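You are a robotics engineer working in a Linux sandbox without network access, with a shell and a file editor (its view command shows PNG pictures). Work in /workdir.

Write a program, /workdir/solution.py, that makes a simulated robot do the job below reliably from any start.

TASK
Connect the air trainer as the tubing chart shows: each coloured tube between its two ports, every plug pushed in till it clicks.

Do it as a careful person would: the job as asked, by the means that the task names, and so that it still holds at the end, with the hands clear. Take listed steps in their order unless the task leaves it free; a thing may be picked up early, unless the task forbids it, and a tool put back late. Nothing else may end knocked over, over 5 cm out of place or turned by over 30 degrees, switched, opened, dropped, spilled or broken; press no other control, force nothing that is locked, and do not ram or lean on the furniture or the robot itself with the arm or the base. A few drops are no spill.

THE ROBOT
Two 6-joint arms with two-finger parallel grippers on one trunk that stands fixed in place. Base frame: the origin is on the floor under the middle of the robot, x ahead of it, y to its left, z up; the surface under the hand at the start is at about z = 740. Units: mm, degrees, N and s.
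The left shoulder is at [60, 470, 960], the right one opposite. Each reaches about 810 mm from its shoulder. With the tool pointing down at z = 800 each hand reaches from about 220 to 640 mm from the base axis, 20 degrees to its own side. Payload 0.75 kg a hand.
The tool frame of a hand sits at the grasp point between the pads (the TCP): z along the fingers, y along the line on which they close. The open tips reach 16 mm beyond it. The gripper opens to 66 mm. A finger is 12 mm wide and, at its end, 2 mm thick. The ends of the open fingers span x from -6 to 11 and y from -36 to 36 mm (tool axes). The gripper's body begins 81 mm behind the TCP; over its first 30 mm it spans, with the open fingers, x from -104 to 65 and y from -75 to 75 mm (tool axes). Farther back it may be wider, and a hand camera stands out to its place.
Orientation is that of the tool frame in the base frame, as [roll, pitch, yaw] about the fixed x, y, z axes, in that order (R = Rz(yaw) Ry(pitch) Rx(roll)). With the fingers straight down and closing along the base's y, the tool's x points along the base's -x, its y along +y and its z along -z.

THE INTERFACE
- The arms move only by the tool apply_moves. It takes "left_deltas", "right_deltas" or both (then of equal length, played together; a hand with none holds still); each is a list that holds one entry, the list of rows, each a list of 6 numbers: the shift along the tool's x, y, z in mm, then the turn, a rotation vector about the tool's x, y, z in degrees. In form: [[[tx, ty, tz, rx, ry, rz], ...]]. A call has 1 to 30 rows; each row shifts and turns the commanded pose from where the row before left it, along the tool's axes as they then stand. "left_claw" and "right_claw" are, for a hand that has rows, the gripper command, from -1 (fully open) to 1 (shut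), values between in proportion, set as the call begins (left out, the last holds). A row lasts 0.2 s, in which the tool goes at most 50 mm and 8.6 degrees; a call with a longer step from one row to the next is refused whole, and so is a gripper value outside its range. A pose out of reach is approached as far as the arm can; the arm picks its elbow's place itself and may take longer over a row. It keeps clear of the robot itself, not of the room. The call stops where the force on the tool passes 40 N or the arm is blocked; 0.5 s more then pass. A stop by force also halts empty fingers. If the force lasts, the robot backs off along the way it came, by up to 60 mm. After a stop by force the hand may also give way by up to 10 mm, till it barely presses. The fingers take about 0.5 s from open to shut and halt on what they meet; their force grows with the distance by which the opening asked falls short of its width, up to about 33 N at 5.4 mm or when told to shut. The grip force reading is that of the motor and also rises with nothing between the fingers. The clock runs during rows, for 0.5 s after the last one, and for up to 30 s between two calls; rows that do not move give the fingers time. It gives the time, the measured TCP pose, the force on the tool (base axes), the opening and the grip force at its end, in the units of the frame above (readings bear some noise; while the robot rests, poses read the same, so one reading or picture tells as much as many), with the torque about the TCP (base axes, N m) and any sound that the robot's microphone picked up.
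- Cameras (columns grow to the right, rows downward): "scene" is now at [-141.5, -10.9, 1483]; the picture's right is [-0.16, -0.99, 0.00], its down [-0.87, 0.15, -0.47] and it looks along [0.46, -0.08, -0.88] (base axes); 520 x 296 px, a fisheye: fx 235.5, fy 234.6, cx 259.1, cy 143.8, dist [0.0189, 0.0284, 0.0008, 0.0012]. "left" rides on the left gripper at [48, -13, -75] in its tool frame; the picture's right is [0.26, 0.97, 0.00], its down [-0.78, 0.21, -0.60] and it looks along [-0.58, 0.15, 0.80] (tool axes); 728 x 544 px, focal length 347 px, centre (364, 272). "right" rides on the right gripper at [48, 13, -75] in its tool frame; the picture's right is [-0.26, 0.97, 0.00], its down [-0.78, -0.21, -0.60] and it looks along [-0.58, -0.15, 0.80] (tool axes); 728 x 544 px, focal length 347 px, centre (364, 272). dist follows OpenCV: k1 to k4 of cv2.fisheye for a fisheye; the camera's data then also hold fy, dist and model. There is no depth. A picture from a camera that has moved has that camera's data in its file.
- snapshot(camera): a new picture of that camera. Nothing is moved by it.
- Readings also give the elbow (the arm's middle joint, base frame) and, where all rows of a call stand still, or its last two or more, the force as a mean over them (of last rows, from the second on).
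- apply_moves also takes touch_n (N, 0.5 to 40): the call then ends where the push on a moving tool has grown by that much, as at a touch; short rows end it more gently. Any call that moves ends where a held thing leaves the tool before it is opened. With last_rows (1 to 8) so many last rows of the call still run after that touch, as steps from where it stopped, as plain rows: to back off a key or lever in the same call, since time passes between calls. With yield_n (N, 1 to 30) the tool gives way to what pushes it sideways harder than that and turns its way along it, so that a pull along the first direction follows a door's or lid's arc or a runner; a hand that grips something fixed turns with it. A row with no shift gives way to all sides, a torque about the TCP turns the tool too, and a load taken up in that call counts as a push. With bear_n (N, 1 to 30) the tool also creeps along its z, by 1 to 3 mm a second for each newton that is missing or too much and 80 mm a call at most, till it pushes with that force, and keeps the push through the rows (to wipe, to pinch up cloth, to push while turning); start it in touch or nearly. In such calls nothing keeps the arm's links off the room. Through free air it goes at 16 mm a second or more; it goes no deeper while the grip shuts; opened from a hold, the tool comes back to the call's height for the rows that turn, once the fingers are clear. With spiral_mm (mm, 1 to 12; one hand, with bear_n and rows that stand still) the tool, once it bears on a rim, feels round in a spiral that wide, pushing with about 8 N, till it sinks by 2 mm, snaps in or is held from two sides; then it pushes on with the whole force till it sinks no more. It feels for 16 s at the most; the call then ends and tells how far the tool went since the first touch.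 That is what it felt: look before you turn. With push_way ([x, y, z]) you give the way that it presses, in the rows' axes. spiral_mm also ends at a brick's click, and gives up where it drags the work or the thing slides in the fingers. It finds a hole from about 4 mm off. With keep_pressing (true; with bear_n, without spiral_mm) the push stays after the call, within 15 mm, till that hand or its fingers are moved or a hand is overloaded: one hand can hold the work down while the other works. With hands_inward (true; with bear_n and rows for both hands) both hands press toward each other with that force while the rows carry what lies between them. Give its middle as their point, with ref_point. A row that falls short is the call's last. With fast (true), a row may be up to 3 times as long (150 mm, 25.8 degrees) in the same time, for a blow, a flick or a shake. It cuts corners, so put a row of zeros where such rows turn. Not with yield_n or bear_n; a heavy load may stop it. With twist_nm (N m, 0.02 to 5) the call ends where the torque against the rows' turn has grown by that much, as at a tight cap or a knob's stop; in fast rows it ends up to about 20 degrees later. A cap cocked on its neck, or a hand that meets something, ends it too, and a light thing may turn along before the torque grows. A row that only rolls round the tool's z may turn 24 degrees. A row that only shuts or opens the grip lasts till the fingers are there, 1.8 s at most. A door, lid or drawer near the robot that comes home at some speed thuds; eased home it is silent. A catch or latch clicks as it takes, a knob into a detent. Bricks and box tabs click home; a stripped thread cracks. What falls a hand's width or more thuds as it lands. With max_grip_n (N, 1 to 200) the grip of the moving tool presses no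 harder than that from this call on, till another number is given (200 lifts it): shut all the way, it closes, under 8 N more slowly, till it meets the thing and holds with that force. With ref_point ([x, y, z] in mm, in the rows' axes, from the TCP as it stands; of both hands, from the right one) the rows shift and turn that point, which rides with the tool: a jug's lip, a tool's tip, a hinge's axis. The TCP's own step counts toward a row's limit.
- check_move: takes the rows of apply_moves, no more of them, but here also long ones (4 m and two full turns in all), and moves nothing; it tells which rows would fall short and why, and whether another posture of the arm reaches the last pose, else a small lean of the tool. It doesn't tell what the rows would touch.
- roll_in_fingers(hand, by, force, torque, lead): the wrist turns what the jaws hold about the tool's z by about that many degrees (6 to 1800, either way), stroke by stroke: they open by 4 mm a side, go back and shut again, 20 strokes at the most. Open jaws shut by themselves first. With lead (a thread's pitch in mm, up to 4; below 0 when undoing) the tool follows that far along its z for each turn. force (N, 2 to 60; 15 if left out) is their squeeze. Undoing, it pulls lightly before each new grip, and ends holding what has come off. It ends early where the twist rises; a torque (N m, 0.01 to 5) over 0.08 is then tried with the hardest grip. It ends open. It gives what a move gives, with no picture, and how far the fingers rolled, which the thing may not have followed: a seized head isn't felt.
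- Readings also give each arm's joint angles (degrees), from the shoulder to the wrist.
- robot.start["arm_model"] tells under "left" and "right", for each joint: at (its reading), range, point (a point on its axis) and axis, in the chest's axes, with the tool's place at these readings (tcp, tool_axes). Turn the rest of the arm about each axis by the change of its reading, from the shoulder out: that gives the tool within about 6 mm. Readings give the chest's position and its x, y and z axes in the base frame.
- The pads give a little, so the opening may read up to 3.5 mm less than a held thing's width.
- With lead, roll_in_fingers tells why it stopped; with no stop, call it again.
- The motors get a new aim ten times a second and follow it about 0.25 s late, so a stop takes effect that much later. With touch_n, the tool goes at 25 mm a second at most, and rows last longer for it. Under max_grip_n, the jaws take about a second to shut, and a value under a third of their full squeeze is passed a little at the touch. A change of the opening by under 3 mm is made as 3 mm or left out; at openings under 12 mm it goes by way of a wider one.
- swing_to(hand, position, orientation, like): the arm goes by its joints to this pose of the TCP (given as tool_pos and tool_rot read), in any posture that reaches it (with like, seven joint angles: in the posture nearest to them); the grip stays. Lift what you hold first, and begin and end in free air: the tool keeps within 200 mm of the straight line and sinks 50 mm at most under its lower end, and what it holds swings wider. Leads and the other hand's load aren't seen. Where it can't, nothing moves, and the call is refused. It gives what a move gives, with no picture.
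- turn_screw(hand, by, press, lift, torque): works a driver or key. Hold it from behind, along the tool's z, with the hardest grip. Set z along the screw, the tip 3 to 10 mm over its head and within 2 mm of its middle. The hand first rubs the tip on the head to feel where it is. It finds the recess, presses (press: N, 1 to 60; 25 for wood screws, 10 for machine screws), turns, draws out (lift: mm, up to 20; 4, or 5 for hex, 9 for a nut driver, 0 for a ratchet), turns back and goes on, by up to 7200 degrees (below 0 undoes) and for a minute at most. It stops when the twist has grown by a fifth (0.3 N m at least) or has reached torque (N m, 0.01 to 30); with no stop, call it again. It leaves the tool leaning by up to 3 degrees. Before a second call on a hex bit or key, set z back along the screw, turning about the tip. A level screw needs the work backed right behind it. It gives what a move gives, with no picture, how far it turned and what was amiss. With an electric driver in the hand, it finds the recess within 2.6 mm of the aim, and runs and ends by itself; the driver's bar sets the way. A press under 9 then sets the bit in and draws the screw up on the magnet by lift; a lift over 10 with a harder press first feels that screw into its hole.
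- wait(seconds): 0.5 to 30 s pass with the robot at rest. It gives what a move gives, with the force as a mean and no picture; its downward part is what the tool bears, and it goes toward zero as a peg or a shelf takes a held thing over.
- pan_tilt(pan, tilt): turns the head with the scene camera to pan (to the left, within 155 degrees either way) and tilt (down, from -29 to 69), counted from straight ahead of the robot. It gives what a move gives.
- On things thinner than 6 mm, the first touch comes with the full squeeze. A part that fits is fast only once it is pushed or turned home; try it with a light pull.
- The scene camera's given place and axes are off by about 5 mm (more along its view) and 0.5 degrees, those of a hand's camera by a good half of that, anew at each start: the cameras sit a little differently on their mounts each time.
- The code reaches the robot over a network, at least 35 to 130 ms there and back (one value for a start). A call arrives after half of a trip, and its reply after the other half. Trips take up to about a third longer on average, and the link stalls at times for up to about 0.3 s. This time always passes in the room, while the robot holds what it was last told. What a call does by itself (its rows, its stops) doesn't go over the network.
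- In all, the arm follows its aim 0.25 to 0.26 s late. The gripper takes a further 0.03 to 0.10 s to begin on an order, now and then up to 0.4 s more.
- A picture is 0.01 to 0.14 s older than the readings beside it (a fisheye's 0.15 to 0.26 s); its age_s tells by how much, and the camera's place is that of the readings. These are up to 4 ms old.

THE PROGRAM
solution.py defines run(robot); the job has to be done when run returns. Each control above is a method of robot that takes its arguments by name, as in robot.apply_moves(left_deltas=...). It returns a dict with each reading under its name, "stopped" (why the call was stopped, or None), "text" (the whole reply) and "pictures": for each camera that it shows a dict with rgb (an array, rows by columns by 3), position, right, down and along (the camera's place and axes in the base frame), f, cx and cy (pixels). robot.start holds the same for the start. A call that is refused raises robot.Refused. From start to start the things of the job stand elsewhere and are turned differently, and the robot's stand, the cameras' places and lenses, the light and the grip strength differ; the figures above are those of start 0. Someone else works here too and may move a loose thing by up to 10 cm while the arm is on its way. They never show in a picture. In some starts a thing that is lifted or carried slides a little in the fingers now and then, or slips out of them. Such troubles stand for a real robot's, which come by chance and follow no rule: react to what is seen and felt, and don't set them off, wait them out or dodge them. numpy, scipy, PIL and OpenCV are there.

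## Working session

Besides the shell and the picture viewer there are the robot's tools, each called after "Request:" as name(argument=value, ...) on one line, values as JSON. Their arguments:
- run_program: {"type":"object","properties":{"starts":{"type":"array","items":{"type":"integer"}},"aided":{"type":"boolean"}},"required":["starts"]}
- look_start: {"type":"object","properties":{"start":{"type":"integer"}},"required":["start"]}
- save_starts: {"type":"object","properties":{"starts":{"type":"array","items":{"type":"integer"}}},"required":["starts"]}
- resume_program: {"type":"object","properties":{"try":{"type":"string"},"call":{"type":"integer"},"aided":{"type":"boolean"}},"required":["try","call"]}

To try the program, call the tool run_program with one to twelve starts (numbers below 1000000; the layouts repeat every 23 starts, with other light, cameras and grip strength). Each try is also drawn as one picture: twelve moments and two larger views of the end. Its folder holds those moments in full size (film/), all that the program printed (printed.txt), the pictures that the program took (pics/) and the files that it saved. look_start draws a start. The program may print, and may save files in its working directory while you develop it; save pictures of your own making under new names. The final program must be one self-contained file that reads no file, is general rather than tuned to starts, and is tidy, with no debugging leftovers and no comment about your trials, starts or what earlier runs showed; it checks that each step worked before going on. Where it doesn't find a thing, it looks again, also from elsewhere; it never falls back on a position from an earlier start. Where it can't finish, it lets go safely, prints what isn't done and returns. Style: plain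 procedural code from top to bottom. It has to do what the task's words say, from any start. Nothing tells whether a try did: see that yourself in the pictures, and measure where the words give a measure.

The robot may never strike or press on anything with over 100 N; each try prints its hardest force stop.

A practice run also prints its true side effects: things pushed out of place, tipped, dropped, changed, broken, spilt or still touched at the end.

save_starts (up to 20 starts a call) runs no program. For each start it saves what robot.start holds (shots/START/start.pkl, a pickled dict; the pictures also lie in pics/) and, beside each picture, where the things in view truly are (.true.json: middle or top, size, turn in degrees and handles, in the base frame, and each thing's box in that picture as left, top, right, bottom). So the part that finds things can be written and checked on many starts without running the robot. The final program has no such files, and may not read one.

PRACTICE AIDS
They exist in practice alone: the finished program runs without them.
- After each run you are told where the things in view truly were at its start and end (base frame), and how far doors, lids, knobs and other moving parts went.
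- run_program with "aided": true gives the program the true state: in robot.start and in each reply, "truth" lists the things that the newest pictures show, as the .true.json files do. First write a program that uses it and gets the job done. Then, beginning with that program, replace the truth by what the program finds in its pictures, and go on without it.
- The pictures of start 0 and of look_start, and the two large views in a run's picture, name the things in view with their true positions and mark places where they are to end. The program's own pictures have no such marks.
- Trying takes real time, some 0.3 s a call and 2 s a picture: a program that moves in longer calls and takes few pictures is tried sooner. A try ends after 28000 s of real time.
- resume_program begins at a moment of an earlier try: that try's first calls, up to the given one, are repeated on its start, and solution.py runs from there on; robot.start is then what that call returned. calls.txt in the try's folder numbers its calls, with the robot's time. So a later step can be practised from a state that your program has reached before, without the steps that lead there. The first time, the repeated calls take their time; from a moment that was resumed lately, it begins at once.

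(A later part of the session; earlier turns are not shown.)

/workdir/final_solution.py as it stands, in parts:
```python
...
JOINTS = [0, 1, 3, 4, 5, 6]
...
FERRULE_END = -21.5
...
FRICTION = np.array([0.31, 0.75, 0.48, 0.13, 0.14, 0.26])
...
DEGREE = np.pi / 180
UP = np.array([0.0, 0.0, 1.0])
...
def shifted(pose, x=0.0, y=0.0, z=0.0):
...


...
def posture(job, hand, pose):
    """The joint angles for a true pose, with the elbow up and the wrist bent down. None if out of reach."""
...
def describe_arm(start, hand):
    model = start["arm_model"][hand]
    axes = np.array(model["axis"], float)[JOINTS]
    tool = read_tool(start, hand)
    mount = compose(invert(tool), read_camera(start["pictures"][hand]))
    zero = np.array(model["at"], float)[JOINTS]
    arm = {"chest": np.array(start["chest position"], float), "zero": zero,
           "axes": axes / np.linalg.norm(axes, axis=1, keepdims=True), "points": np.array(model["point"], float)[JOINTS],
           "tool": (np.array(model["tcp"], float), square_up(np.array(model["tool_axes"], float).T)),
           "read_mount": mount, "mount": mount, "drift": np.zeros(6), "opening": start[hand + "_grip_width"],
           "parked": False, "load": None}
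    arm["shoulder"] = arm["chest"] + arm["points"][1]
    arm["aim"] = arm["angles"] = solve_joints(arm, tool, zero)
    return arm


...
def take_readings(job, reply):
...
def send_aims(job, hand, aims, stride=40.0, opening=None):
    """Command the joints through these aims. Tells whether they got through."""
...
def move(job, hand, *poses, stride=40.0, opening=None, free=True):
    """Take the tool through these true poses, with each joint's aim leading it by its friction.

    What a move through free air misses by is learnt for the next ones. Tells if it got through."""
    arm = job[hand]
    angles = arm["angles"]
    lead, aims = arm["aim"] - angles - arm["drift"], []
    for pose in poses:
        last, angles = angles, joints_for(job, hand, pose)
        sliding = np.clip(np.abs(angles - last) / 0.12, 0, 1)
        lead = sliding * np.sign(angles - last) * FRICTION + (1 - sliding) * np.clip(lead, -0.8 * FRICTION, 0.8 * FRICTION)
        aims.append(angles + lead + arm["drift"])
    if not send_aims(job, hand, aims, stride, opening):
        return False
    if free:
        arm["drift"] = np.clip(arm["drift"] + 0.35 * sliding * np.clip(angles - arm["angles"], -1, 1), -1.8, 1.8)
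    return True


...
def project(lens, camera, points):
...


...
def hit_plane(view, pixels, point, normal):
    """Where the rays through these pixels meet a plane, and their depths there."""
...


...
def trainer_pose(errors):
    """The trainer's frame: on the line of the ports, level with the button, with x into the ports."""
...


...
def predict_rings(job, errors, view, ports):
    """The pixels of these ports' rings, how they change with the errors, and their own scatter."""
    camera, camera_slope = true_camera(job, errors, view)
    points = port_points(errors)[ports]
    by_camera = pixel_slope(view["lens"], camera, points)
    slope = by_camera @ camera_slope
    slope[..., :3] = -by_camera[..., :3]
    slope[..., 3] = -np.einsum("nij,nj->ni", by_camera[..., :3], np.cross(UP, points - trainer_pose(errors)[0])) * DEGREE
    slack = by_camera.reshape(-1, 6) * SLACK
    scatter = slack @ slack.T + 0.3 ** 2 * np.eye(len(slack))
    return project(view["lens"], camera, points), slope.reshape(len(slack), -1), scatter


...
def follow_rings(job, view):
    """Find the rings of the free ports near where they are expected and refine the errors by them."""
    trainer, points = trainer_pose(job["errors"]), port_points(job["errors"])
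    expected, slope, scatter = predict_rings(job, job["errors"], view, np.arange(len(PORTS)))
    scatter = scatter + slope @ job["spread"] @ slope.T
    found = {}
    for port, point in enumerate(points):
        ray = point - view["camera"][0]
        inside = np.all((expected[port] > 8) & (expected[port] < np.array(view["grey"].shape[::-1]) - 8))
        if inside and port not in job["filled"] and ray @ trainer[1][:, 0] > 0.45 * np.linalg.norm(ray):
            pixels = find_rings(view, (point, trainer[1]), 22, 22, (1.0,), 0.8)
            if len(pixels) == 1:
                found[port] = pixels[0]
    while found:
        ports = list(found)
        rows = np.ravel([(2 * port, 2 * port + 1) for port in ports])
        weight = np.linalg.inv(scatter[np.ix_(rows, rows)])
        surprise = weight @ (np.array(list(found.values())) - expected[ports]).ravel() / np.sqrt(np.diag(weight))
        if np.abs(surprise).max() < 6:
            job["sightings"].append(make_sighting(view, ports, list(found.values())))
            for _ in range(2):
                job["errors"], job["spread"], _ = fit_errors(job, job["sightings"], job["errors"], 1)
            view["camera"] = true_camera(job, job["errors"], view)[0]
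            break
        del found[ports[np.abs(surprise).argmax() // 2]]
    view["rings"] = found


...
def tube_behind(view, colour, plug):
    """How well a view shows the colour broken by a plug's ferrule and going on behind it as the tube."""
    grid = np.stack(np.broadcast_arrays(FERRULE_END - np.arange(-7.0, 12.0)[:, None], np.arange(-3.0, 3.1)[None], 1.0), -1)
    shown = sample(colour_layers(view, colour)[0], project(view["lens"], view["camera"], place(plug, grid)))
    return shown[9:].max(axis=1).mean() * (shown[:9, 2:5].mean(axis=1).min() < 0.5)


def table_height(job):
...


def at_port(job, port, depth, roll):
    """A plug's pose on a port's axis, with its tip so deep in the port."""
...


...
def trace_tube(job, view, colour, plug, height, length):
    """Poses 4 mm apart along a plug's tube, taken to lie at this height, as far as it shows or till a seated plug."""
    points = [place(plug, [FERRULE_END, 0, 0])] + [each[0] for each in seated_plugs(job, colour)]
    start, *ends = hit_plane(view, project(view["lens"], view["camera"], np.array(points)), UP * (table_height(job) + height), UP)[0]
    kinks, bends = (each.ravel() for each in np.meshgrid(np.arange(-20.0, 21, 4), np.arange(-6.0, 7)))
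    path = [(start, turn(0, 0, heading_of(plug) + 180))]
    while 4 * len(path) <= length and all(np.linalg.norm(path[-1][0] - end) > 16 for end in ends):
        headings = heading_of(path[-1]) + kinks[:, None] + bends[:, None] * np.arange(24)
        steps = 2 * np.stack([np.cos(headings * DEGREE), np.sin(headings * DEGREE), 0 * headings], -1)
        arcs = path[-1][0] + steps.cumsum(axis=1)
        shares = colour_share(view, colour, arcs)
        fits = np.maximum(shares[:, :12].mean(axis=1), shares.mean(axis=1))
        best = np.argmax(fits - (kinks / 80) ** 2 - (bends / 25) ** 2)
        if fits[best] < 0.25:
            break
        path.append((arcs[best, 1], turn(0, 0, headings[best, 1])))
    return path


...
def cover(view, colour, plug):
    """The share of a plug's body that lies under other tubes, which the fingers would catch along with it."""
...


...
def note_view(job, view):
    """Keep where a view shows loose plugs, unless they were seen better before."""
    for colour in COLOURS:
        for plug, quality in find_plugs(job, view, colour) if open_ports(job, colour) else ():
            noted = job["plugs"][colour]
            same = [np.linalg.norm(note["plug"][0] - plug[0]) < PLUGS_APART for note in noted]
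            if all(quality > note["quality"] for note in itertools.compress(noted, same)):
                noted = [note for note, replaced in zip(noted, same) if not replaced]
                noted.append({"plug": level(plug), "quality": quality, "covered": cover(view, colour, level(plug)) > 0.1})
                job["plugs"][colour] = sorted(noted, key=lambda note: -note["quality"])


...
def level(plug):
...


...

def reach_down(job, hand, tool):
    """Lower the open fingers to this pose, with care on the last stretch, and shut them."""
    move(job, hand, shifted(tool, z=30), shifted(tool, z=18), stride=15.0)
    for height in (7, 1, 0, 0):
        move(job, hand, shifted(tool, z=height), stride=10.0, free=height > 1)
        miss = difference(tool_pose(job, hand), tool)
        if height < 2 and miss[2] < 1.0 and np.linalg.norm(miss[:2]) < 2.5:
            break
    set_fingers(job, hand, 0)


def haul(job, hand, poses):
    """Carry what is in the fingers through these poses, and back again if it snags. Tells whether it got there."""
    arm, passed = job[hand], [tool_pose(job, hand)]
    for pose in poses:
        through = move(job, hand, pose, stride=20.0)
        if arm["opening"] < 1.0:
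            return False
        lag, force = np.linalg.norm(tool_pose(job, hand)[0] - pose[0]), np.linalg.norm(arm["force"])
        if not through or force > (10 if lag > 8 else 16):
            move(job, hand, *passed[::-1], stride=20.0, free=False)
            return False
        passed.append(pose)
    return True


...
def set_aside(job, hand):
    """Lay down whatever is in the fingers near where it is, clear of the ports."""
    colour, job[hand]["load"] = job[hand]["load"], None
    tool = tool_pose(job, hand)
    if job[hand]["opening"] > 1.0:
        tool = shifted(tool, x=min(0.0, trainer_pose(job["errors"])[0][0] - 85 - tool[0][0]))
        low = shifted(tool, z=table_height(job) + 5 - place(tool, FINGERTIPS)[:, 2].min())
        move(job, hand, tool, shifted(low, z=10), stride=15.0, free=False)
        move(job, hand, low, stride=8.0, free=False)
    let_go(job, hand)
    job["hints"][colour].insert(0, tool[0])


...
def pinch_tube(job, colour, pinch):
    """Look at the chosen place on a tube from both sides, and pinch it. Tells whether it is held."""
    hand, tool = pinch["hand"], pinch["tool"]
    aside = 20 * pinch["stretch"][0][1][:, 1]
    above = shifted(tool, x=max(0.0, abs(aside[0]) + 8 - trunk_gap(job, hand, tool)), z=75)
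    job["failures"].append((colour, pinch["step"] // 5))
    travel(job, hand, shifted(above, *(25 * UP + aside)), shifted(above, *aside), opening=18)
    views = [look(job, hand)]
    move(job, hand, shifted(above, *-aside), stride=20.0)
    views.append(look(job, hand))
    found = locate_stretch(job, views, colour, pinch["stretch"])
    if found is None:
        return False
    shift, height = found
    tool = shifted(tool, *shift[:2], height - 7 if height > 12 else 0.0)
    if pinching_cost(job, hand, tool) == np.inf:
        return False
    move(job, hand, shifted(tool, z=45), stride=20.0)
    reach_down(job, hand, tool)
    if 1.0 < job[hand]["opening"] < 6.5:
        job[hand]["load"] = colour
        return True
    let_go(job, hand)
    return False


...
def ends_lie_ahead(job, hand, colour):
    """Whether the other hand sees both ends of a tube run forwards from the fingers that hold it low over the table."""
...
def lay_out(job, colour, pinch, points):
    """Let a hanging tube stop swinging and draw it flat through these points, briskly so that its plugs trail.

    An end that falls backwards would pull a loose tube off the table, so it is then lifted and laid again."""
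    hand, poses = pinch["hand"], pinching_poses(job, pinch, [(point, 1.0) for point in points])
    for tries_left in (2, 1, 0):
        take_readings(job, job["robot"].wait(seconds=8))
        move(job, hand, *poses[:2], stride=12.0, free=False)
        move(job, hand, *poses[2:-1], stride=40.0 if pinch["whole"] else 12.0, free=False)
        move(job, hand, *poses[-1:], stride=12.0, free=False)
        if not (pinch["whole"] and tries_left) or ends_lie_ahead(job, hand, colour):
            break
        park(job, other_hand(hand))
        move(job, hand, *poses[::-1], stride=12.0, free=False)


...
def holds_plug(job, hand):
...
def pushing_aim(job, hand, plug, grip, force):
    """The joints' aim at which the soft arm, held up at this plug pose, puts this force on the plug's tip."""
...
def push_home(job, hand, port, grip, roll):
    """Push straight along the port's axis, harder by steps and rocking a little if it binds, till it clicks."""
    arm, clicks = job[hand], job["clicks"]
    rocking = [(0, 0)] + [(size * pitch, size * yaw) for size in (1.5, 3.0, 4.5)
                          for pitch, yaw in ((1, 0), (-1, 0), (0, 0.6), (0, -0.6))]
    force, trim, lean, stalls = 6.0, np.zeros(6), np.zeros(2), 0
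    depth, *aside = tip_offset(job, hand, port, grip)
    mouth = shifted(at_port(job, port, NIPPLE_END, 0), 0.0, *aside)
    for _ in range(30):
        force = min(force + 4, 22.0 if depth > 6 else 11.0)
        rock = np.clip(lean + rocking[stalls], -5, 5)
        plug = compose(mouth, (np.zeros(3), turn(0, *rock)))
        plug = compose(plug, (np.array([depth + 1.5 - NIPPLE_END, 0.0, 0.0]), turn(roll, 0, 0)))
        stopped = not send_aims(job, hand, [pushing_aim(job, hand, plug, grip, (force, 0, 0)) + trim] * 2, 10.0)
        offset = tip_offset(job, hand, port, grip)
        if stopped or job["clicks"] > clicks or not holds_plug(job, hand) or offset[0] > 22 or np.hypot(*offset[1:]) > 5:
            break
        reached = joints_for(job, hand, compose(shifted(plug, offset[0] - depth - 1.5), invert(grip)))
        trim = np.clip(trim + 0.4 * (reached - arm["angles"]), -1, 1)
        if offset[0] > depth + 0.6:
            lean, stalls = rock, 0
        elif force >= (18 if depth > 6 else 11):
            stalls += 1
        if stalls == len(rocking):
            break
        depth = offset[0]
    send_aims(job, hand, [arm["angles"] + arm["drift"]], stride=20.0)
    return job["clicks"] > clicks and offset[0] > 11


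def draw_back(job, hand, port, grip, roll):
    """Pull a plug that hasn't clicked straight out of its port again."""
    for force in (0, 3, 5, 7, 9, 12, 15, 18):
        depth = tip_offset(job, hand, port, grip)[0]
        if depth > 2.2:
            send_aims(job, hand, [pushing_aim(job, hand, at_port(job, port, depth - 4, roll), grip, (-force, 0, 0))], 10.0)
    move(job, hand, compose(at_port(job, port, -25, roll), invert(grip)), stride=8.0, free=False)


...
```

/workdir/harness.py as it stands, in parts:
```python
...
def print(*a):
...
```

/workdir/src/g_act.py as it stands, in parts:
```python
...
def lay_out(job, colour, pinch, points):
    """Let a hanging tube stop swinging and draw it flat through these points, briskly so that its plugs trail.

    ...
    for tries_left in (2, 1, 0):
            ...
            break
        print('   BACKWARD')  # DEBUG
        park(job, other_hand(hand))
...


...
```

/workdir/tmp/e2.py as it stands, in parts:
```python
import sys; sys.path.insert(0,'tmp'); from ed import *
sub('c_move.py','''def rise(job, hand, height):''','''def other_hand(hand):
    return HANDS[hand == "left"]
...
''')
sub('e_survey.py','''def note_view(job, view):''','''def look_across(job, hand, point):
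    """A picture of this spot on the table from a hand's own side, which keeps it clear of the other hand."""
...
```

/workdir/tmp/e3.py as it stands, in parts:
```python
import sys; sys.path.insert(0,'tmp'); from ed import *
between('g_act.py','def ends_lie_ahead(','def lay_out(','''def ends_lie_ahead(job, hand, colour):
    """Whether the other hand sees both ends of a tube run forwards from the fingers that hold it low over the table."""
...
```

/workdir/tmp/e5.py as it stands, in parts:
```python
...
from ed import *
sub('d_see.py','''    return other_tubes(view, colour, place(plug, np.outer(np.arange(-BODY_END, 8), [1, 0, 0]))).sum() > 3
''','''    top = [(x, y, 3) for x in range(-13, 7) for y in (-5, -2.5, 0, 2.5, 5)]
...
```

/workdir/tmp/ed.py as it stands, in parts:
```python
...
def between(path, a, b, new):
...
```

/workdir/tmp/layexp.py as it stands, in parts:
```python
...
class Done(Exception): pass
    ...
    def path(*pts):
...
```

```bash
cd /workdir && cat > tmp/e4.py <<'E'
import sys; sys.path.insert(0,'tmp'); from ed import *
sub('b_geom.py','''    arm = {"chest": np.array(start["chest position"], float), "zero": zero,
           "axes": axes / np.linalg.norm(axes, axis=1, keepdims=True), "points": np.array(model["point"], float)[JOINTS],
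''','''    arm = {"chest": np.array(start["chest position"], float), "points": np.array(model["point"], float)[JOINTS],
           "axes": axes / np.linalg.norm(axes, axis=1, keepdims=True), "zero": zero,
''')
sub('c_move.py','''        lead = sliding * np.sign(angles - last) * FRICTION + (1 - sliding) * np.clip(lead, -0.8 * FRICTION, 0.8 * FRICTION)
''','''        resting = np.clip(lead, -0.8 * FRICTION, 0.8 * FRICTION)
        lead = sliding * np.sign(angles - last) * FRICTION + (1 - sliding) * resting
''')
sub('d_see.py','''    slope[..., 3] = -np.einsum("nij,nj->ni", by_camera[..., :3], np.cross(UP, points - trainer_pose(errors)[0])) * DEGREE
''','''    turning = np.cross(UP, points - trainer_pose(errors)[0]) * DEGREE
    slope[..., 3] = -np.einsum("nij,nj->ni", by_camera[..., :3], turning)
''')
sub('d_see.py','''    grid = np.stack(np.broadcast_arrays(FERRULE_END - np.arange(-7.0, 12.0)[:, None], np.arange(-3.0, 3.1)[None], 1.0), -1)
''','''    grid = [[(FERRULE_END - back, aside, 1.0) for aside in range(-3, 4)] for back in range(-7, 12)]
''')
sub('d_see.py','''    start, *ends = hit_plane(view, project(view["lens"], view["camera"], np.array(points)), UP * (table_height(job) + height), UP)[0]
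''','''    pixels = project(view["lens"], view["camera"], np.array(points))
    start, *ends = hit_plane(view, pixels, UP * (table_height(job) + height), UP)[0]
''')
sub('d_see.py','''    view["rings"] = found
''','''    view["rings"] = found  # DEBUG
''')
sub('e_survey.py','''                noted.append({"plug": level(plug), "quality": quality, "covered": cover(view, colour, level(plug)) > 0.1})
''','''                covered = cover(view, colour, level(plug)) > 0.1
                noted.append({"plug": level(plug), "quality": quality, "covered": covered})
''')
sub('g_act.py','''        if stopped or job["clicks"] > clicks or not holds_plug(job, hand) or offset[0] > 22 or np.hypot(*offset[1:]) > 5:
''','''        astray = offset[0] > 22 or np.hypot(*offset[1:]) > 5
        if stopped or astray or job["clicks"] > clicks or not holds_plug(job, hand):
''')
sub('g_act.py','''            send_aims(job, hand, [pushing_aim(job, hand, at_port(job, port, depth - 4, roll), grip, (-force, 0, 0))], 10.0)
''','''            plug = at_port(job, port, depth - 4, roll)
            send_aims(job, hand, [pushing_aim(job, hand, plug, grip, (-force, 0, 0))], 10.0)
''')
sub('g_act.py','''def reach_down(job, hand, tool):''','''def holds_something(job, hand):
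    return job[hand]["opening"] > 1.0


def reach_down(job, hand, tool):''')
sub('g_act.py','''        if arm["opening"] < 1.0:
''','''        if not holds_something(job, hand):
''')
sub('g_act.py','''    if job[hand]["opening"] > 1.0:
''','''    if holds_something(job, hand):
''')
sub('g_act.py','''        move(job, hand, tool, shifted(low, z=10), stride=15.0, free=False)
        move(job, hand, low, stride=8.0, free=False)
''','''        for pose, stride in ((tool, 15.0), (shifted(low, z=10), 15.0), (low, 8.0)):
            if posture(job, hand, pose) is not None:
                move(job, hand, pose, stride=stride, free=False)
''')
sub('g_act.py','''    if 1.0 < job[hand]["opening"] < 6.5:
''','''    if holds_something(job, hand) and job[hand]["opening"] < 6.5:
''')
between('g_act.py','''        take_readings(job, job["robot"].wait(seconds=8))''','''        print('   BACKWARD')''','''        take_readings(job, job["robot"].wait(seconds=6))
        for part, stride in ((poses[:2], 12.0), (poses[2:-1], 40.0 if pinch["whole"] else 12.0), (poses[-1:], 12.0)):
            if holds_something(job, hand):
                move(job, hand, *part, stride=stride, free=False)
        if not (tries_left and pinch["whole"] and holds_something(job, hand)) or ends_lie_ahead(job, hand, colour):
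            break
''')
E
python3 tmp/e4.py && ./build.sh && ./final.sh && awk 'length>120{print FILENAME":"FNR": "length}' final_solution.py; cp final_solution.py solution.py; grep -n -E "import|open\(|pickle" solution.py; sed -n '/^def set_aside/,/^# ----/p;/^def ends_lie_ahead/,/^def drags_at/p' solution.py
```

```text
1871 final_solution.py
7:import itertools
9:import cv2
10:import numpy as np
11:from scipy import ndimage
def set_aside(job, hand):
    """Lay down whatever is in the fingers near where it is, clear of the ports."""
    colour, job[hand]["load"] = job[hand]["load"], None
    tool = tool_pose(job, hand)
    if holds_something(job, hand):
        tool = shifted(tool, x=min(0.0, trainer_pose(job["errors"])[0][0] - 85 - tool[0][0]))
        low = shifted(tool, z=table_height(job) + 5 - place(tool, FINGERTIPS)[:, 2].min())
        for pose, stride in ((tool, 15.0), (shifted(low, z=10), 15.0), (low, 8.0)):
            if posture(job, hand, pose) is not None:
                move(job, hand, pose, stride=stride, free=False)
    let_go(job, hand)
    job["hints"][colour].insert(0, tool[0])


# ---------------------------------------------------------------- shifting a tube
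def ends_lie_ahead(job, hand, colour):
    """Whether the other hand sees both ends of a tube run forwards from the fingers that hold it low over the table."""
    under = np.r_[fingertips(job, hand)[:2], table_height(job)]
    view = look_across(job, other_hand(hand), under + [120, 0, 0])
    if view is None:
        return True
    lines = [[(x, y, TUBE_RADIUS) for y in range(-140, 141, 2)] for x in range(40, 121, 5)]
    shown = colour_share(view, colour, under + lines) > 0.4
    strands = np.sum(shown[:, 1:] & ~shown[:, :-1], axis=1)
    return np.mean(strands > 1) > 0.3


def lay_out(job, colour, pinch, points):
    """Let a hanging tube stop swinging and draw it flat through these points, briskly so that its plugs trail.

    An end that falls backwards would pull a loose tube off the table, so it is then lifted and laid again."""
    hand, poses = pinch["hand"], pinching_poses(job, pinch, [(point, 1.0) for point in points])
    for tries_left in (2, 1, 0):
        take_readings(job, job["robot"].wait(seconds=6))
        for part, stride in ((poses[:2], 12.0), (poses[2:-1], 40.0 if pinch["whole"] else 12.0), (poses[-1:], 12.0)):
            if holds_something(job, hand):
                move(job, hand, *part, stride=stride, free=False)
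        if not (tries_left and pinch["whole"] and holds_something(job, hand)) or ends_lie_ahead(job, hand, colour):
            break
        park(job, other_hand(hand))
        move(job, hand, *poses[::-1], stride=12.0, free=False)


def shift_tube(job, colour, plug, port, dearest=np.inf):
    """Lift a tube till its plug hangs free, and lay it out with the plug pointing at the trainer.

    It goes as near to the port as the hand reaches. Tells whether there was a way to try that."""
    plan = plan_shift(job, colour, plug, port, dearest)
    if plan is None:
        return False
    job["tries"][colour].append("shifted")
    pinch, landing = plan
    hand = pinch["hand"]
    if not pinch_tube(job, colour, pinch):
        return True
    laying = laying_points(job, pinch, landing, port)
    low, top = fingertips(job, hand) + 33 * UP, laying[0]
    high = low if seated_plugs(job, colour) else np.array([max(low[0], 290.0), low[1], max(low[2], top[2])])
    shares = np.linspace(0, 1, 2 + int(np.linalg.norm(top - high) / 80 + abs(pinch["turned"]) / 60))
    way = [(point, 0.0) for point in np.linspace(low, high, 1 + int((high[2] - low[2]) / 55), endpoint=False)]
    way += [(high + share * (top - high), share) for share in shares]
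    job["plugs"][colour] = []
    if haul(job, hand, pinching_poses(job, pinch, way)):
        lay_out(job, colour, pinch, laying)
        job["hints"][colour].insert(0, landing - [40, 0, 0])
        job["failures"].pop()
    else:
        job["hints"][colour].insert(0, fingertips(job, hand))
    let_go(job, hand)
    return True


def drags_at(job, path, step, cost, goal):
```

Request:
run_program(starts=[119,120,121,122,123,124,125,126,127,128,129,130])

```text
start 119: the program ran to its end; ended at 705 s after 540 calls; force stops 0; side effects: none; picture: runs/076_start119/film.png
truly, at the start (base frame, mm): red link tube middle [329.0, 142.0, 744.0]; red tube plug middle [479.0, 153.0, 747.0], turned -117.0 degrees; red tube plug middle [411.0, 18.0, 747.0], turned -114.0 degrees; green link tube middle [307.0, 94.0, 745.0]; green tube plug middle [378.0, 164.0, 747.0], turned -63.0 degrees; green tube plug middle [399.0, 92.0, 748.0], turned -68.0 degrees; yellow link tube middle [366.0, -252.0, 743.0]; yellow tube plug middle [460.0, -235.0, 747.0], turned -100.0 degrees; yellow tube plug middle [447.0, -302.0, 747.0], turned -100.0 degrees; blue link tube middle [335.0, 433.0, 743.0]; blue tube plug middle [433.0, 452.0, 747.0], turned -99.0 degrees; blue tube plug middle [422.0, 385.0, 747.0], turned -99.0 degrees; orange link tube middle [299.0, -169.0, 743.0]; orange tube plug middle [382.0, -94.0, 747.0], turned -65.0 degrees; orange tube plug middle [410.0, -155.0, 747.0], turned -65.0 degrees; start valve button middle [567.0, 163.0, 830.0], slid to -0.0 (shut 0.0, open 5.0)
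truly, at the end (base frame, mm): red link tube middle [402.0, 164.0, 757.0]; red tube plug middle [509.0, 322.0, 780.0], turned -90.0 degrees; red tube plug middle [509.0, 13.0, 780.0], turned -90.0 degrees; green link tube middle [423.0, 233.0, 765.0]; green tube plug middle [509.0, 268.0, 780.0], turned -90.0 degrees; green tube plug middle [509.0, 188.0, 780.0], turned -90.0 degrees; yellow link tube middle [423.0, 100.0, 767.0]; yellow tube plug middle [509.0, 137.0, 780.0], turned -90.0 degrees; yellow tube plug middle [509.0, 59.0, 780.0], turned -90.0 degrees; blue link tube middle [419.0, -90.0, 766.0]; blue tube plug middle [509.0, -33.0, 780.0], turned -90.0 degrees; blue tube plug middle [509.0, -147.0, 780.0], turned -90.0 degrees; orange link tube middle [412.0, -166.0, 761.0]; orange tube plug middle [509.0, -79.0, 780.0], turned -90.0 degrees; orange tube plug middle [509.0, -253.0, 780.0], turned -90.0 degrees; start valve button middle [567.0, 163.0, 830.0], slid to -0.0 (shut 0.0, open 5.0)
truly, parts that move: start valve button slides from 0 (shut) to 5 (open) mm: -0 at the start, -0 to -0 on the way, -0 at the end
All five tubes are connected.

start 120: the program ran to its end; ended at 614 s after 495 calls; force stops 0; side effects: none; picture: runs/076_start120/film.png
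truly, at the start (base frame, mm): red link tube middle [282.0, 11.0, 743.0]; red tube plug middle [414.0, 83.0, 747.0], turned -92.0 degrees; red tube plug middle [409.0, -74.0, 747.0], turned -92.0 degrees; green link tube middle [304.0, 224.0, 743.0]; green tube plug middle [399.0, 219.0, 747.0], turned -114.0 degrees; green tube plug middle [371.0, 157.0, 747.0], turned -114.0 degrees; yellow link tube middle [350.0, -259.0, 743.0]; yellow tube plug middle [435.0, -216.0, 747.0], turned -84.0 degrees; yellow tube plug middle [442.0, -284.0, 747.0], turned -84.0 degrees; blue link tube middle [381.0, 400.0, 743.0]; blue tube plug middle [471.0, 357.0, 747.0], turned -96.0 degrees; orange link tube middle [371.0, -79.0, 744.0]; orange tube plug middle [470.0, -31.0, 747.0], turned -84.0 degrees; orange tube plug middle [482.0, -97.0, 747.0], turned -83.0 degrees; start valve button middle [567.0, 213.0, 830.0], slid to -0.0 (shut 0.0, open 5.0)
truly, at the end (base frame, mm): red link tube middle [403.0, 219.0, 757.0]; red tube plug middle [509.0, 63.0, 780.0], turned -90.0 degrees; green link tube middle [422.0, 279.0, 766.0]; green tube plug middle [509.0, 318.0, 780.0], turned -90.0 degrees; green tube plug middle [509.0, 238.0, 780.0], turned -91.0 degrees; yellow link tube middle [422.0, 149.0, 769.0]; yellow tube plug middle [509.0, 187.0, 780.0], turned -90.0 degrees; yellow tube plug middle [509.0, 109.0, 780.0], turned -90.0 degrees; blue link tube middle [419.0, -40.0, 766.0]; blue tube plug middle [509.0, 17.0, 780.0], turned -90.0 degrees; blue tube plug middle [510.0, -97.0, 780.0], turned -90.0 degrees; orange link tube middle [412.0, -116.0, 760.0]; orange tube plug middle [509.0, -29.0, 780.0], turned -90.0 degrees; orange tube plug middle [509.0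, -203.0, 780.0], turned -90.0 degrees
truly, parts that move: start valve button slides from 0 (shut) to 5 (open) mm: -0 at the start, -0 to -0 on the way, -0 at the end
All five tubes are connected.

start 121: the program ran to its end; ended at 819 s after 645 calls; force stops 0; side effects: none; picture: runs/076_start121/film.png
truly, at the start (base frame, mm): red link tube middle [297.0, -66.0, 744.0]; red tube plug middle [381.0, 58.0, 748.0], turned -62.0 degrees; red tube plug middle [446.0, -73.0, 747.0], turned -66.0 degrees; green link tube middle [362.0, 51.0, 743.0]; green tube plug middle [424.0, 123.0, 747.0], turned -62.0 degrees; green tube plug middle [457.0, 63.0, 747.0], turned -62.0 degrees; yellow link tube middle [370.0, -334.0, 743.0]; yellow tube plug middle [461.0, -361.0, 747.0], turned -127.0 degrees; yellow tube plug middle [420.0, -415.0, 747.0], turned -127.0 degrees; blue link tube middle [382.0, 180.0, 743.0]; blue tube plug middle [437.0, 263.0, 747.0], turned -54.0 degrees; blue tube plug middle [477.0, 208.0, 747.0], turned -54.0 degrees; orange link tube middle [329.0, -142.0, 744.0]; orange tube plug middle [442.0, -138.0, 748.0], turned -104.0 degrees; orange tube plug middle [421.0, -202.0, 747.0], turned -105.0 degrees; start valve button middle [567.0, 63.0, 830.0], slid to -0.0 (shut 0.0, open 5.0)
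truly, at the end (base frame, mm): red link tube middle [410.0, 71.0, 755.0]; red tube plug middle [509.0, 222.0, 780.0], turned 90.0 degrees; green link tube middle [422.0, 128.0, 766.0]; green tube plug middle [509.0, 168.0, 780.0], turned -90.0 degrees; green tube plug middle [509.0, 88.0, 780.0], turned -90.0 degrees; yellow link tube middle [422.0, -2.0, 770.0]; yellow tube plug middle [509.0, 37.0, 780.0], turned -90.0 degrees; yellow tube plug middle [509.0, -41.0, 780.0], turned -90.0 degrees; blue link tube middle [418.0, -190.0, 770.0]; blue tube plug middle [509.0, -247.0, 780.0], turned -90.0 degrees; orange link tube middle [424.0, -271.0, 770.0]; orange tube plug middle [509.0, -179.0, 780.0], turned 90.0 degrees; orange tube plug middle [509.0, -353.0, 780.0], turned 89.0 degrees
truly, parts that move: start valve button slides from 0 (shut) to 5 (open) mm: -0 at the start, -0 to -0 on the way, -0 at the end
All five tubes are connected.

start 122: the program ran to its end; ended at 642 s after 529 calls; force stops 0; side effects: none; picture: runs/076_start122/film.png
truly, at the start (base frame, mm): red link tube middle [312.0, 153.0, 743.0]; red tube plug middle [461.0, 143.0, 747.0], turned -124.0 degrees; red tube plug middle [377.0, 19.0, 747.0], turned -124.0 degrees; green link tube middle [367.0, 269.0, 743.0]; green tube plug middle [459.0, 255.0, 747.0], turned -122.0 degrees; green tube plug middle [424.0, 197.0, 747.0], turned -122.0 degrees; yellow link tube middle [297.0, -110.0, 745.0]; yellow tube plug middle [395.0, -129.0, 747.0], turned -118.0 degrees; yellow tube plug middle [352.0, -182.0, 747.0], turned -119.0 degrees; blue link tube middle [247.0, 368.0, 743.0]; blue tube plug middle [346.0, 383.0, 747.0], turned -102.0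 degrees; blue tube plug middle [332.0, 316.0, 747.0], turned -102.0 degrees; orange link tube middle [355.0, -97.0, 743.0]; orange tube plug middle [463.0, -130.0, 747.0], turned -124.0 degrees; orange tube plug middle [424.0, -183.0, 747.0], turned -122.0 degrees; start valve button middle [567.0, 163.0, 830.0], slid to -0.0 (shut 0.0, open 5.0)
truly, at the end (base frame, mm): red link tube middle [403.0, 168.0, 757.0]; red tube plug middle [509.0, 322.0, 780.0], turned -90.0 degrees; red tube plug middle [509.0, 13.0, 780.0], turned -90.0 degrees; green link tube middle [425.0, 227.0, 767.0]; green tube plug middle [509.0, 268.0, 780.0], turned -90.0 degrees; green tube plug middle [509.0, 188.0, 780.0], turned -90.0 degrees; yellow link tube middle [422.0, 99.0, 768.0]; yellow tube plug middle [509.0, 137.0, 780.0], turned -91.0 degrees; yellow tube plug middle [510.0, 59.0, 780.0], turned -90.0 degrees; blue link tube middle [418.0, -90.0, 782.0]; blue tube plug middle [509.0, -147.0, 780.0], turned 90.0 degrees; blue tube plug middle [509.0, -33.0, 780.0], turned 90.0 degrees; orange link tube middle [412.0, -166.0, 761.0]; orange tube plug middle [509.0, -79.0, 780.0], turned -90.0 degrees; orange tube plug middle [509.0, -253.0, 780.0], turned -90.0 degrees
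truly, parts that move: start valve button slides from 0 (shut) to 5 (open) mm: -0 at the start, -0 to -0 on the way, -0 at the end
All five tubes are connected.

start 123: the program ran to its end; ended at 674 s after 521 calls; force stops 0; side effects: none; picture: runs/076_start123/film.png
truly, at the start (base frame, mm): red link tube middle [325.0, 167.0, 743.0]; red tube plug middle [449.0, 251.0, 747.0], turned -86.0 degrees; red tube plug middle [459.0, 101.0, 747.0], turned -86.0 degrees; green link tube middle [276.0, 241.0, 744.0]; green tube plug middle [367.0, 267.0, 747.0], turned -53.0 degrees; yellow link tube middle [386.0, -185.0, 743.0]; yellow tube plug middle [472.0, -146.0, 747.0], turned -86.0 degrees; yellow tube plug middle [476.0, -214.0, 747.0], turned -86.0 degrees; blue link tube middle [411.0, 586.0, 743.0]; blue tube plug middle [505.0, 554.0, 747.0], turned -129.0 degrees; blue tube plug middle [463.0, 501.0, 747.0], turned -129.0 degrees; orange link tube middle [305.0, 5.0, 743.0]; orange tube plug middle [415.0, 27.0, 747.0], turned -96.0 degrees; orange tube plug middle [408.0, -40.0, 747.0], turned -96.0 degrees; start valve button middle [567.0, 263.0, 830.0], slid to -0.0 (shut 0.0, open 5.0)
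truly, at the end (base frame, mm): red link tube middle [402.0, 268.0, 757.0]; red tube plug middle [509.0, 113.0, 780.0], turned -90.0 degrees; green link tube middle [422.0, 329.0, 767.0]; green tube plug middle [509.0, 368.0, 780.0], turned -90.0 degrees; green tube plug middle [509.0, 288.0, 780.0], turned -90.0 degrees; yellow link tube middle [422.0, 199.0, 769.0]; yellow tube plug middle [509.0, 237.0, 780.0], turned -90.0 degrees; yellow tube plug middle [509.0, 159.0, 780.0], turned -90.0 degrees; blue link tube middle [419.0, 10.0, 765.0]; blue tube plug middle [509.0, 67.0, 780.0], turned -90.0 degrees; blue tube plug middle [509.0, -47.0, 780.0], turned -90.0 degrees; orange link tube middle [412.0, -66.0, 761.0]; orange tube plug middle [509.0, 21.0, 780.0], turned -90.0 degrees
truly, parts that move: start valve button slides from 0 (shut) to 5 (open) mm: -0 at the start, -0 to -0 on the way, -0 at the end
All five tubes are connected.

start 124: the program ran to its end; ended at 588 s after 491 calls; force stops 0; side effects: none; picture: runs/076_start124/film.png
truly, at the start (base frame, mm): red link tube middle [325.0, 43.0, 743.0]; red tube plug middle [422.0, 158.0, 747.0], turned -70.0 degrees; red tube plug middle [473.0, 16.0, 747.0], turned -70.0 degrees; green link tube middle [297.0, 282.0, 743.0]; green tube plug middle [391.0, 292.0, 747.0], turned -105.0 degrees; green tube plug middle [374.0, 226.0, 747.0], turned -105.0 degrees; yellow link tube middle [358.0, -189.0, 743.0]; yellow tube plug middle [446.0, -155.0, 748.0], turned -90.0 degrees; yellow tube plug middle [447.0, -223.0, 747.0], turned -90.0 degrees; blue link tube middle [425.0, 402.0, 743.0]; blue tube plug middle [506.0, 460.0, 747.0], turned -74.0 degrees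; blue tube plug middle [525.0, 395.0, 747.0], turned -74.0 degrees; orange link tube middle [413.0, -135.0, 743.0]; orange tube plug middle [487.0, -107.0, 747.0], turned -57.0 degrees; orange tube plug middle [524.0, -164.0, 747.0], turned -57.0 degrees; start valve button middle [617.0, 213.0, 830.0], slid to -0.0 (shut 0.0, open 5.0)
truly, at the end (base frame, mm): red link tube middle [452.0, 219.0, 757.0]; red tube plug middle [559.0, 372.0, 780.0], turned -90.0 degrees; red tube plug middle [559.0, 63.0, 780.0], turned -90.0 degrees; green link tube middle [472.0, 278.0, 766.0]; green tube plug middle [559.0, 318.0, 780.0], turned -90.0 degrees; green tube plug middle [559.0, 238.0, 780.0], turned -90.0 degrees; yellow link tube middle [472.0, 148.0, 766.0]; yellow tube plug middle [559.0, 187.0, 780.0], turned -90.0 degrees; yellow tube plug middle [559.0, 109.0, 780.0], turned -90.0 degrees; blue link tube middle [469.0, -40.0, 766.0]; blue tube plug middle [559.0, 17.0, 780.0], turned -89.0 degrees; blue tube plug middle [559.0, -97.0, 780.0], turned -89.0 degrees; orange link tube middle [477.0, -93.0, 762.0]; orange tube plug middle [559.0, -29.0, 780.0], turned -90.0 degrees; orange tube plug middle [559.0, -203.0, 780.0], turned -90.0 degrees; start valve button middle [617.0, 213.0, 830.0], slid to -0.0 (shut 0.0, open 5.0)
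truly, parts that move: start valve button slides from 0 (shut) to 5 (open) mm: -0 at the start, -0 to -0 on the way, -0 at the end
All five tubes are connected.

start 125: the program ran to its end; ended at 598 s after 490 calls; force stops 0; side effects: none; picture: runs/076_start125/film.png
truly, at the start (base frame, mm): red link tube middle [319.0, -60.0, 743.0]; red tube plug middle [423.0, 48.0, 747.0], turned -74.0 degrees; red tube plug middle [464.0, -96.0, 747.0], turned -74.0 degrees; green link tube middle [274.0, 126.0, 743.0]; green tube plug middle [369.0, 123.0, 747.0], turned -113.0 degrees; green tube plug middle [342.0, 60.0, 747.0], turned -113.0 degrees; yellow link tube middle [351.0, -302.0, 743.0]; yellow tube plug middle [435.0, -258.0, 747.0], turned -83.0 degrees; yellow tube plug middle [443.0, -326.0, 747.0], turned -83.0 degrees; blue link tube middle [344.0, 357.0, 743.0]; blue tube plug middle [424.0, 298.0, 747.0], turned -106.0 degrees; orange link tube middle [280.0, -113.0, 744.0]; orange tube plug middle [390.0, -91.0, 747.0], turned -95.0 degrees; orange tube plug middle [382.0, -158.0, 747.0], turned -97.0 degrees; start valve button middle [567.0, 113.0, 830.0], slid to -0.0 (shut 0.0, open 5.0)
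truly, at the end (base frame, mm): red link tube middle [402.0, 117.0, 757.0]; red tube plug middle [509.0, 272.0, 780.0], turned -90.0 degrees; green link tube middle [422.0, 178.0, 768.0]; green tube plug middle [509.0, 218.0, 780.0], turned -90.0 degrees; green tube plug middle [509.0, 138.0, 780.0], turned -90.0 degrees; yellow link tube middle [422.0, 48.0, 768.0]; yellow tube plug middle [509.0, 87.0, 780.0], turned -90.0 degrees; yellow tube plug middle [509.0, 9.0, 780.0], turned -90.0 degrees; blue link tube middle [419.0, -141.0, 766.0]; blue tube plug middle [509.0, -197.0, 780.0], turned -90.0 degrees; orange link tube middle [412.0, -216.0, 761.0]; orange tube plug middle [510.0, -303.0, 780.0], turned -90.0 degrees
truly, parts that move: start valve button slides from 0 (shut) to 5 (open) mm: -0 at the start, -0 to -0 on the way, -0 at the end
All five tubes are connected.

start 126: the program ran to its end; ended at 593 s after 481 calls; force stops 0; side effects: none; picture: runs/076_start126/film.png
truly, at the start (base frame, mm): red link tube middle [299.0, 29.0, 743.0]; red tube plug middle [383.0, 153.0, 747.0], turned -64.0 degrees; red tube plug middle [448.0, 17.0, 747.0], turned -64.0 degrees; green link tube middle [333.0, 252.0, 743.0]; green tube plug middle [416.0, 297.0, 747.0], turned -83.0 degrees; green tube plug middle [425.0, 230.0, 747.0], turned -83.0 degrees; yellow link tube middle [311.0, -236.0, 743.0]; yellow tube plug middle [405.0, -248.0, 747.0], turned -118.0 degrees; yellow tube plug middle [373.0, -308.0, 747.0], turned -118.0 degrees; blue link tube middle [310.0, 412.0, 743.0]; blue tube plug middle [410.0, 407.0, 747.0], turned -113.0 degrees; blue tube plug middle [384.0, 344.0, 747.0], turned -113.0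 degrees; orange link tube middle [363.0, -130.0, 743.0]; orange tube plug middle [446.0, -55.0, 747.0], turned -65.0 degrees; orange tube plug middle [474.0, -117.0, 747.0], turned -65.0 degrees; start valve button middle [567.0, 163.0, 830.0], slid to -0.0 (shut 0.0, open 5.0)
truly, at the end (base frame, mm): red link tube middle [403.0, 168.0, 757.0]; red tube plug middle [509.0, 322.0, 780.0], turned -90.0 degrees; red tube plug middle [509.0, 13.0, 780.0], turned -90.0 degrees; green link tube middle [422.0, 228.0, 767.0]; green tube plug middle [509.0, 268.0, 780.0], turned -91.0 degrees; green tube plug middle [509.0, 188.0, 780.0], turned -90.0 degrees; yellow link tube middle [421.0, 98.0, 773.0]; yellow tube plug middle [509.0, 137.0, 780.0], turned -90.0 degrees; yellow tube plug middle [509.0, 59.0, 780.0], turned -90.0 degrees; blue link tube middle [419.0, -90.0, 765.0]; blue tube plug middle [509.0, -33.0, 780.0], turned -90.0 degrees; blue tube plug middle [509.0, -147.0, 780.0], turned -90.0 degrees; orange link tube middle [412.0, -166.0, 761.0]; orange tube plug middle [509.0, -79.0, 780.0], turned -90.0 degrees; orange tube plug middle [509.0, -253.0, 780.0], turned -90.0 degrees
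truly, parts that move: start valve button slides from 0 (shut) to 5 (open) mm: -0 at the start, -0 to -0 on the way, -0 at the end
All five tubes are connected.

start 127: the program ran to its end; ended at 599 s after 487 calls; force stops 0; side effects: none; picture: runs/076_start127/film.png
truly, at the start (base frame, mm): red link tube middle [293.0, 46.0, 743.0]; red tube plug middle [420.0, 125.0, 747.0], turned -88.0 degrees; red tube plug middle [424.0, -25.0, 747.0], turned -88.0 degrees; green link tube middle [328.0, 190.0, 743.0]; green tube plug middle [404.0, 246.0, 747.0], turned -74.0 degrees; green tube plug middle [423.0, 181.0, 747.0], turned -74.0 degrees; yellow link tube middle [293.0, -332.0, 743.0]; yellow tube plug middle [365.0, -270.0, 747.0], turned -70.0 degrees; yellow tube plug middle [388.0, -334.0, 747.0], turned -70.0 degrees; blue link tube middle [366.0, 403.0, 743.0]; blue tube plug middle [465.0, 391.0, 747.0], turned -117.0 degrees; blue tube plug middle [434.0, 330.0, 747.0], turned -117.0 degrees; orange link tube middle [304.0, -207.0, 743.0]; orange tube plug middle [387.0, -132.0, 747.0], turned -66.0 degrees; orange tube plug middle [415.0, -194.0, 747.0], turned -66.0 degrees; start valve button middle [567.0, 113.0, 830.0], slid to -0.0 (shut 0.0, open 5.0)
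truly, at the end (base frame, mm): red link tube middle [403.0, 116.0, 757.0]; red tube plug middle [509.0, 272.0, 780.0], turned -90.0 degrees; green link tube middle [422.0, 178.0, 767.0]; green tube plug middle [509.0, 218.0, 780.0], turned -90.0 degrees; green tube plug middle [509.0, 138.0, 780.0], turned -90.0 degrees; yellow link tube middle [422.0, 48.0, 770.0]; yellow tube plug middle [509.0, 87.0, 780.0], turned -90.0 degrees; yellow tube plug middle [509.0, 9.0, 780.0], turned -90.0 degrees; blue link tube middle [419.0, -142.0, 764.0]; blue tube plug middle [510.0, -197.0, 780.0], turned -90.0 degrees; orange link tube middle [412.0, -216.0, 761.0]; orange tube plug middle [509.0, -303.0, 780.0], turned -90.0 degrees
truly, parts that move: start valve button slides from 0 (shut) to 5 (open) mm: -0 at the start, -0 to -0 on the way, -0 at the end
All five tubes are connected.

start 128: the program ran to its end; ended at 702 s after 572 calls; force stops 0; side effects: none; picture: runs/076_start128/film.png
truly, at the start (base frame, mm): red link tube middle [259.0, 57.0, 743.0]; red tube plug middle [397.0, 115.0, 747.0], turned -97.0 degrees; red tube plug middle [377.0, -34.0, 747.0], turned -97.0 degrees; green link tube middle [338.0, 197.0, 743.0]; green tube plug middle [402.0, 268.0, 747.0], turned -63.0 degrees; green tube plug middle [433.0, 207.0, 747.0], turned -63.0 degrees; yellow link tube middle [271.0, -262.0, 743.0]; yellow tube plug middle [344.0, -203.0, 747.0], turned -72.0 degrees; yellow tube plug middle [365.0, -267.0, 747.0], turned -72.0 degrees; blue link tube middle [352.0, 311.0, 743.0]; blue tube plug middle [413.0, 390.0, 747.0], turned -57.0 degrees; blue tube plug middle [449.0, 333.0, 747.0], turned -57.0 degrees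; orange link tube middle [363.0, -104.0, 743.0]; orange tube plug middle [449.0, -33.0, 747.0], turned -68.0 degrees; orange tube plug middle [475.0, -95.0, 747.0], turned -68.0 degrees; start valve button middle [567.0, 163.0, 830.0], slid to -0.0 (shut 0.0, open 5.0)
truly, at the end (base frame, mm): red link tube middle [402.0, 167.0, 757.0]; red tube plug middle [509.0, 322.0, 780.0], turned -90.0 degrees; red tube plug middle [509.0, 13.0, 780.0], turned -91.0 degrees; green link tube middle [422.0, 228.0, 767.0]; green tube plug middle [509.0, 268.0, 780.0], turned -90.0 degrees; green tube plug middle [509.0, 188.0, 780.0], turned -90.0 degrees; yellow link tube middle [422.0, 98.0, 768.0]; yellow tube plug middle [509.0, 137.0, 780.0], turned -90.0 degrees; yellow tube plug middle [509.0, 59.0, 780.0], turned -90.0 degrees; blue link tube middle [419.0, -89.0, 769.0]; blue tube plug middle [509.0, -147.0, 780.0], turned 90.0 degrees; blue tube plug middle [509.0, -33.0, 780.0], turned 90.0 degrees; orange link tube middle [412.0, -166.0, 761.0]; orange tube plug middle [509.0, -79.0, 780.0], turned -90.0 degrees; orange tube plug middle [509.0, -253.0, 780.0], turned -90.0 degrees; start valve button middle [567.0, 163.0, 830.0], slid to -0.0 (shut 0.0, open 5.0)
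truly, parts that move: start valve button slides from 0 (shut) to 5 (open) mm: -0 at the start, -0 to -0 on the way, -0 at the end
All five tubes are connected.

start 129: the program ran to its end; ended at 574 s after 484 calls; force stops 0; side effects: none; picture: runs/076_start129/film.png
truly, at the start (base frame, mm): red link tube middle [300.0, 28.0, 743.0]; red tube plug middle [449.0, 41.0, 747.0], turned -115.0 degrees; red tube plug middle [385.0, -95.0, 747.0], turned -115.0 degrees; green link tube middle [359.0, 209.0, 743.0]; green tube plug middle [446.0, 247.0, 747.0], turned -87.0 degrees; green tube plug middle [449.0, 179.0, 747.0], turned -87.0 degrees; yellow link tube middle [370.0, -351.0, 743.0]; yellow tube plug middle [461.0, -325.0, 747.0], turned -95.0 degrees; blue link tube middle [335.0, 320.0, 743.0]; blue tube plug middle [430.0, 351.0, 747.0], turned -92.0 degrees; blue tube plug middle [428.0, 283.0, 747.0], turned -92.0 degrees; orange link tube middle [347.0, -150.0, 743.0]; orange tube plug middle [451.0, -109.0, 747.0], turned -86.0 degrees; orange tube plug middle [455.0, -177.0, 747.0], turned -86.0 degrees; start valve button middle [567.0, 113.0, 830.0], slid to -0.0 (shut 0.0, open 5.0)
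truly, at the end (base frame, mm): red link tube middle [402.0, 117.0, 757.0]; red tube plug middle [509.0, 272.0, 780.0], turned -90.0 degrees; green link tube middle [422.0, 178.0, 768.0]; green tube plug middle [509.0, 218.0, 780.0], turned -90.0 degrees; green tube plug middle [509.0, 138.0, 780.0], turned -90.0 degrees; yellow link tube middle [422.0, 48.0, 769.0]; yellow tube plug middle [509.0, 87.0, 780.0], turned -90.0 degrees; yellow tube plug middle [509.0, 9.0, 780.0], turned -90.0 degrees; blue link tube middle [419.0, -140.0, 766.0]; blue tube plug middle [509.0, -197.0, 780.0], turned -90.0 degrees; orange link tube middle [412.0, -216.0, 761.0]; orange tube plug middle [509.0, -303.0, 780.0], turned -90.0 degrees; start valve button middle [567.0, 113.0, 830.0], slid to -0.0 (shut 0.0, open 5.0)
truly, parts that move: start valve button slides from 0 (shut) to 5 (open) mm: -0 at the start, -0 to -0 on the way, -0 at the end
All five tubes are connected.

start 130: the program ran to its end; ended at 563 s after 472 calls; force stops 0; side effects: none; picture: runs/076_start130/film.png
truly, at the start (base frame, mm): red link tube middle [276.0, -49.0, 743.0]; red tube plug middle [390.0, 48.0, 747.0], turned -79.0 degrees; red tube plug middle [417.0, -99.0, 747.0], turned -79.0 degrees; green link tube middle [335.0, 148.0, 743.0]; green tube plug middle [398.0, 220.0, 747.0], turned -62.0 degrees; green tube plug middle [429.0, 159.0, 747.0], turned -62.0 degrees; yellow link tube middle [340.0, -288.0, 743.0]; yellow tube plug middle [434.0, -271.0, 747.0], turned -101.0 degrees; yellow tube plug middle [421.0, -338.0, 747.0], turned -101.0 degrees; blue link tube middle [395.0, 381.0, 743.0]; blue tube plug middle [492.0, 403.0, 747.0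], turned -97.0 degrees; blue tube plug middle [484.0, 336.0, 747.0], turned -97.0 degrees; orange link tube middle [362.0, -176.0, 743.0]; orange tube plug middle [469.0, -147.0, 747.0], turned -93.0 degrees; orange tube plug middle [466.0, -215.0, 747.0], turned -93.0 degrees; start valve button middle [567.0, 113.0, 830.0], slid to -0.0 (shut 0.0, open 5.0)
truly, at the end (base frame, mm): red link tube middle [402.0, 117.0, 757.0]; red tube plug middle [509.0, 272.0, 780.0], turned -90.0 degrees; green link tube middle [422.0, 179.0, 767.0]; green tube plug middle [509.0, 218.0, 780.0], turned -90.0 degrees; green tube plug middle [509.0, 138.0, 780.0], turned -90.0 degrees; yellow link tube middle [422.0, 48.0, 772.0]; yellow tube plug middle [509.0, 87.0, 780.0], turned -90.0 degrees; yellow tube plug middle [509.0, 9.0, 780.0], turned -90.0 degrees; blue link tube middle [419.0, -141.0, 765.0]; blue tube plug middle [509.0, -197.0, 780.0], turned -90.0 degrees; orange link tube middle [412.0, -216.0, 761.0]; orange tube plug middle [509.0, -303.0, 780.0], turned -90.0 degrees
truly, parts that move: start valve button slides from 0 (shut) to 5 (open) mm: -0 at the start, -0 to -0 on the way, -0 at the end
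All five tubes are connected.
```

```bash
cd /workdir && ls runs/076_start121 && ls runs/076_start121/pics | tail -8 && cat runs/076_start1*/printed.txt | sort | uniq -c; cat > tmp/last.py <<'E'
import sys,glob,cv2,numpy as np
rows=[]
for d in sys.argv[1:]:
    fs=sorted(glob.glob(d+'/pics/*.png'),key=lambda f:int(f.split('/')[-1].split('_')[0]))[-3:]
    ims=[]
    for f in fs:
        im=cv2.imread(f)[::-1,::-1][300:544].copy()
        cv2.putText(im,d[-3:]+' '+f.split('/')[-1],(5,235),0,0.6,(0,255,255),2); ims.append(im)
    rows.append(np.hstack(ims))
cv2.imwrite('tmp/m.png',cv2.resize(np.vstack(rows),None,fx=0.9,fy=0.9,interpolation=cv2.INTER_AREA))
E
python3 tmp/last.py runs/076_start119 runs/076_start12[0-4]
```

```text
calls.txt
film
film.png
pics
printed.txt
solution.py
671_right.json
671_right.png
693_left.json
693_left.png
696_right.json
696_right.png
698_right.json
698_right.png
     12 All five tubes are connected.
```

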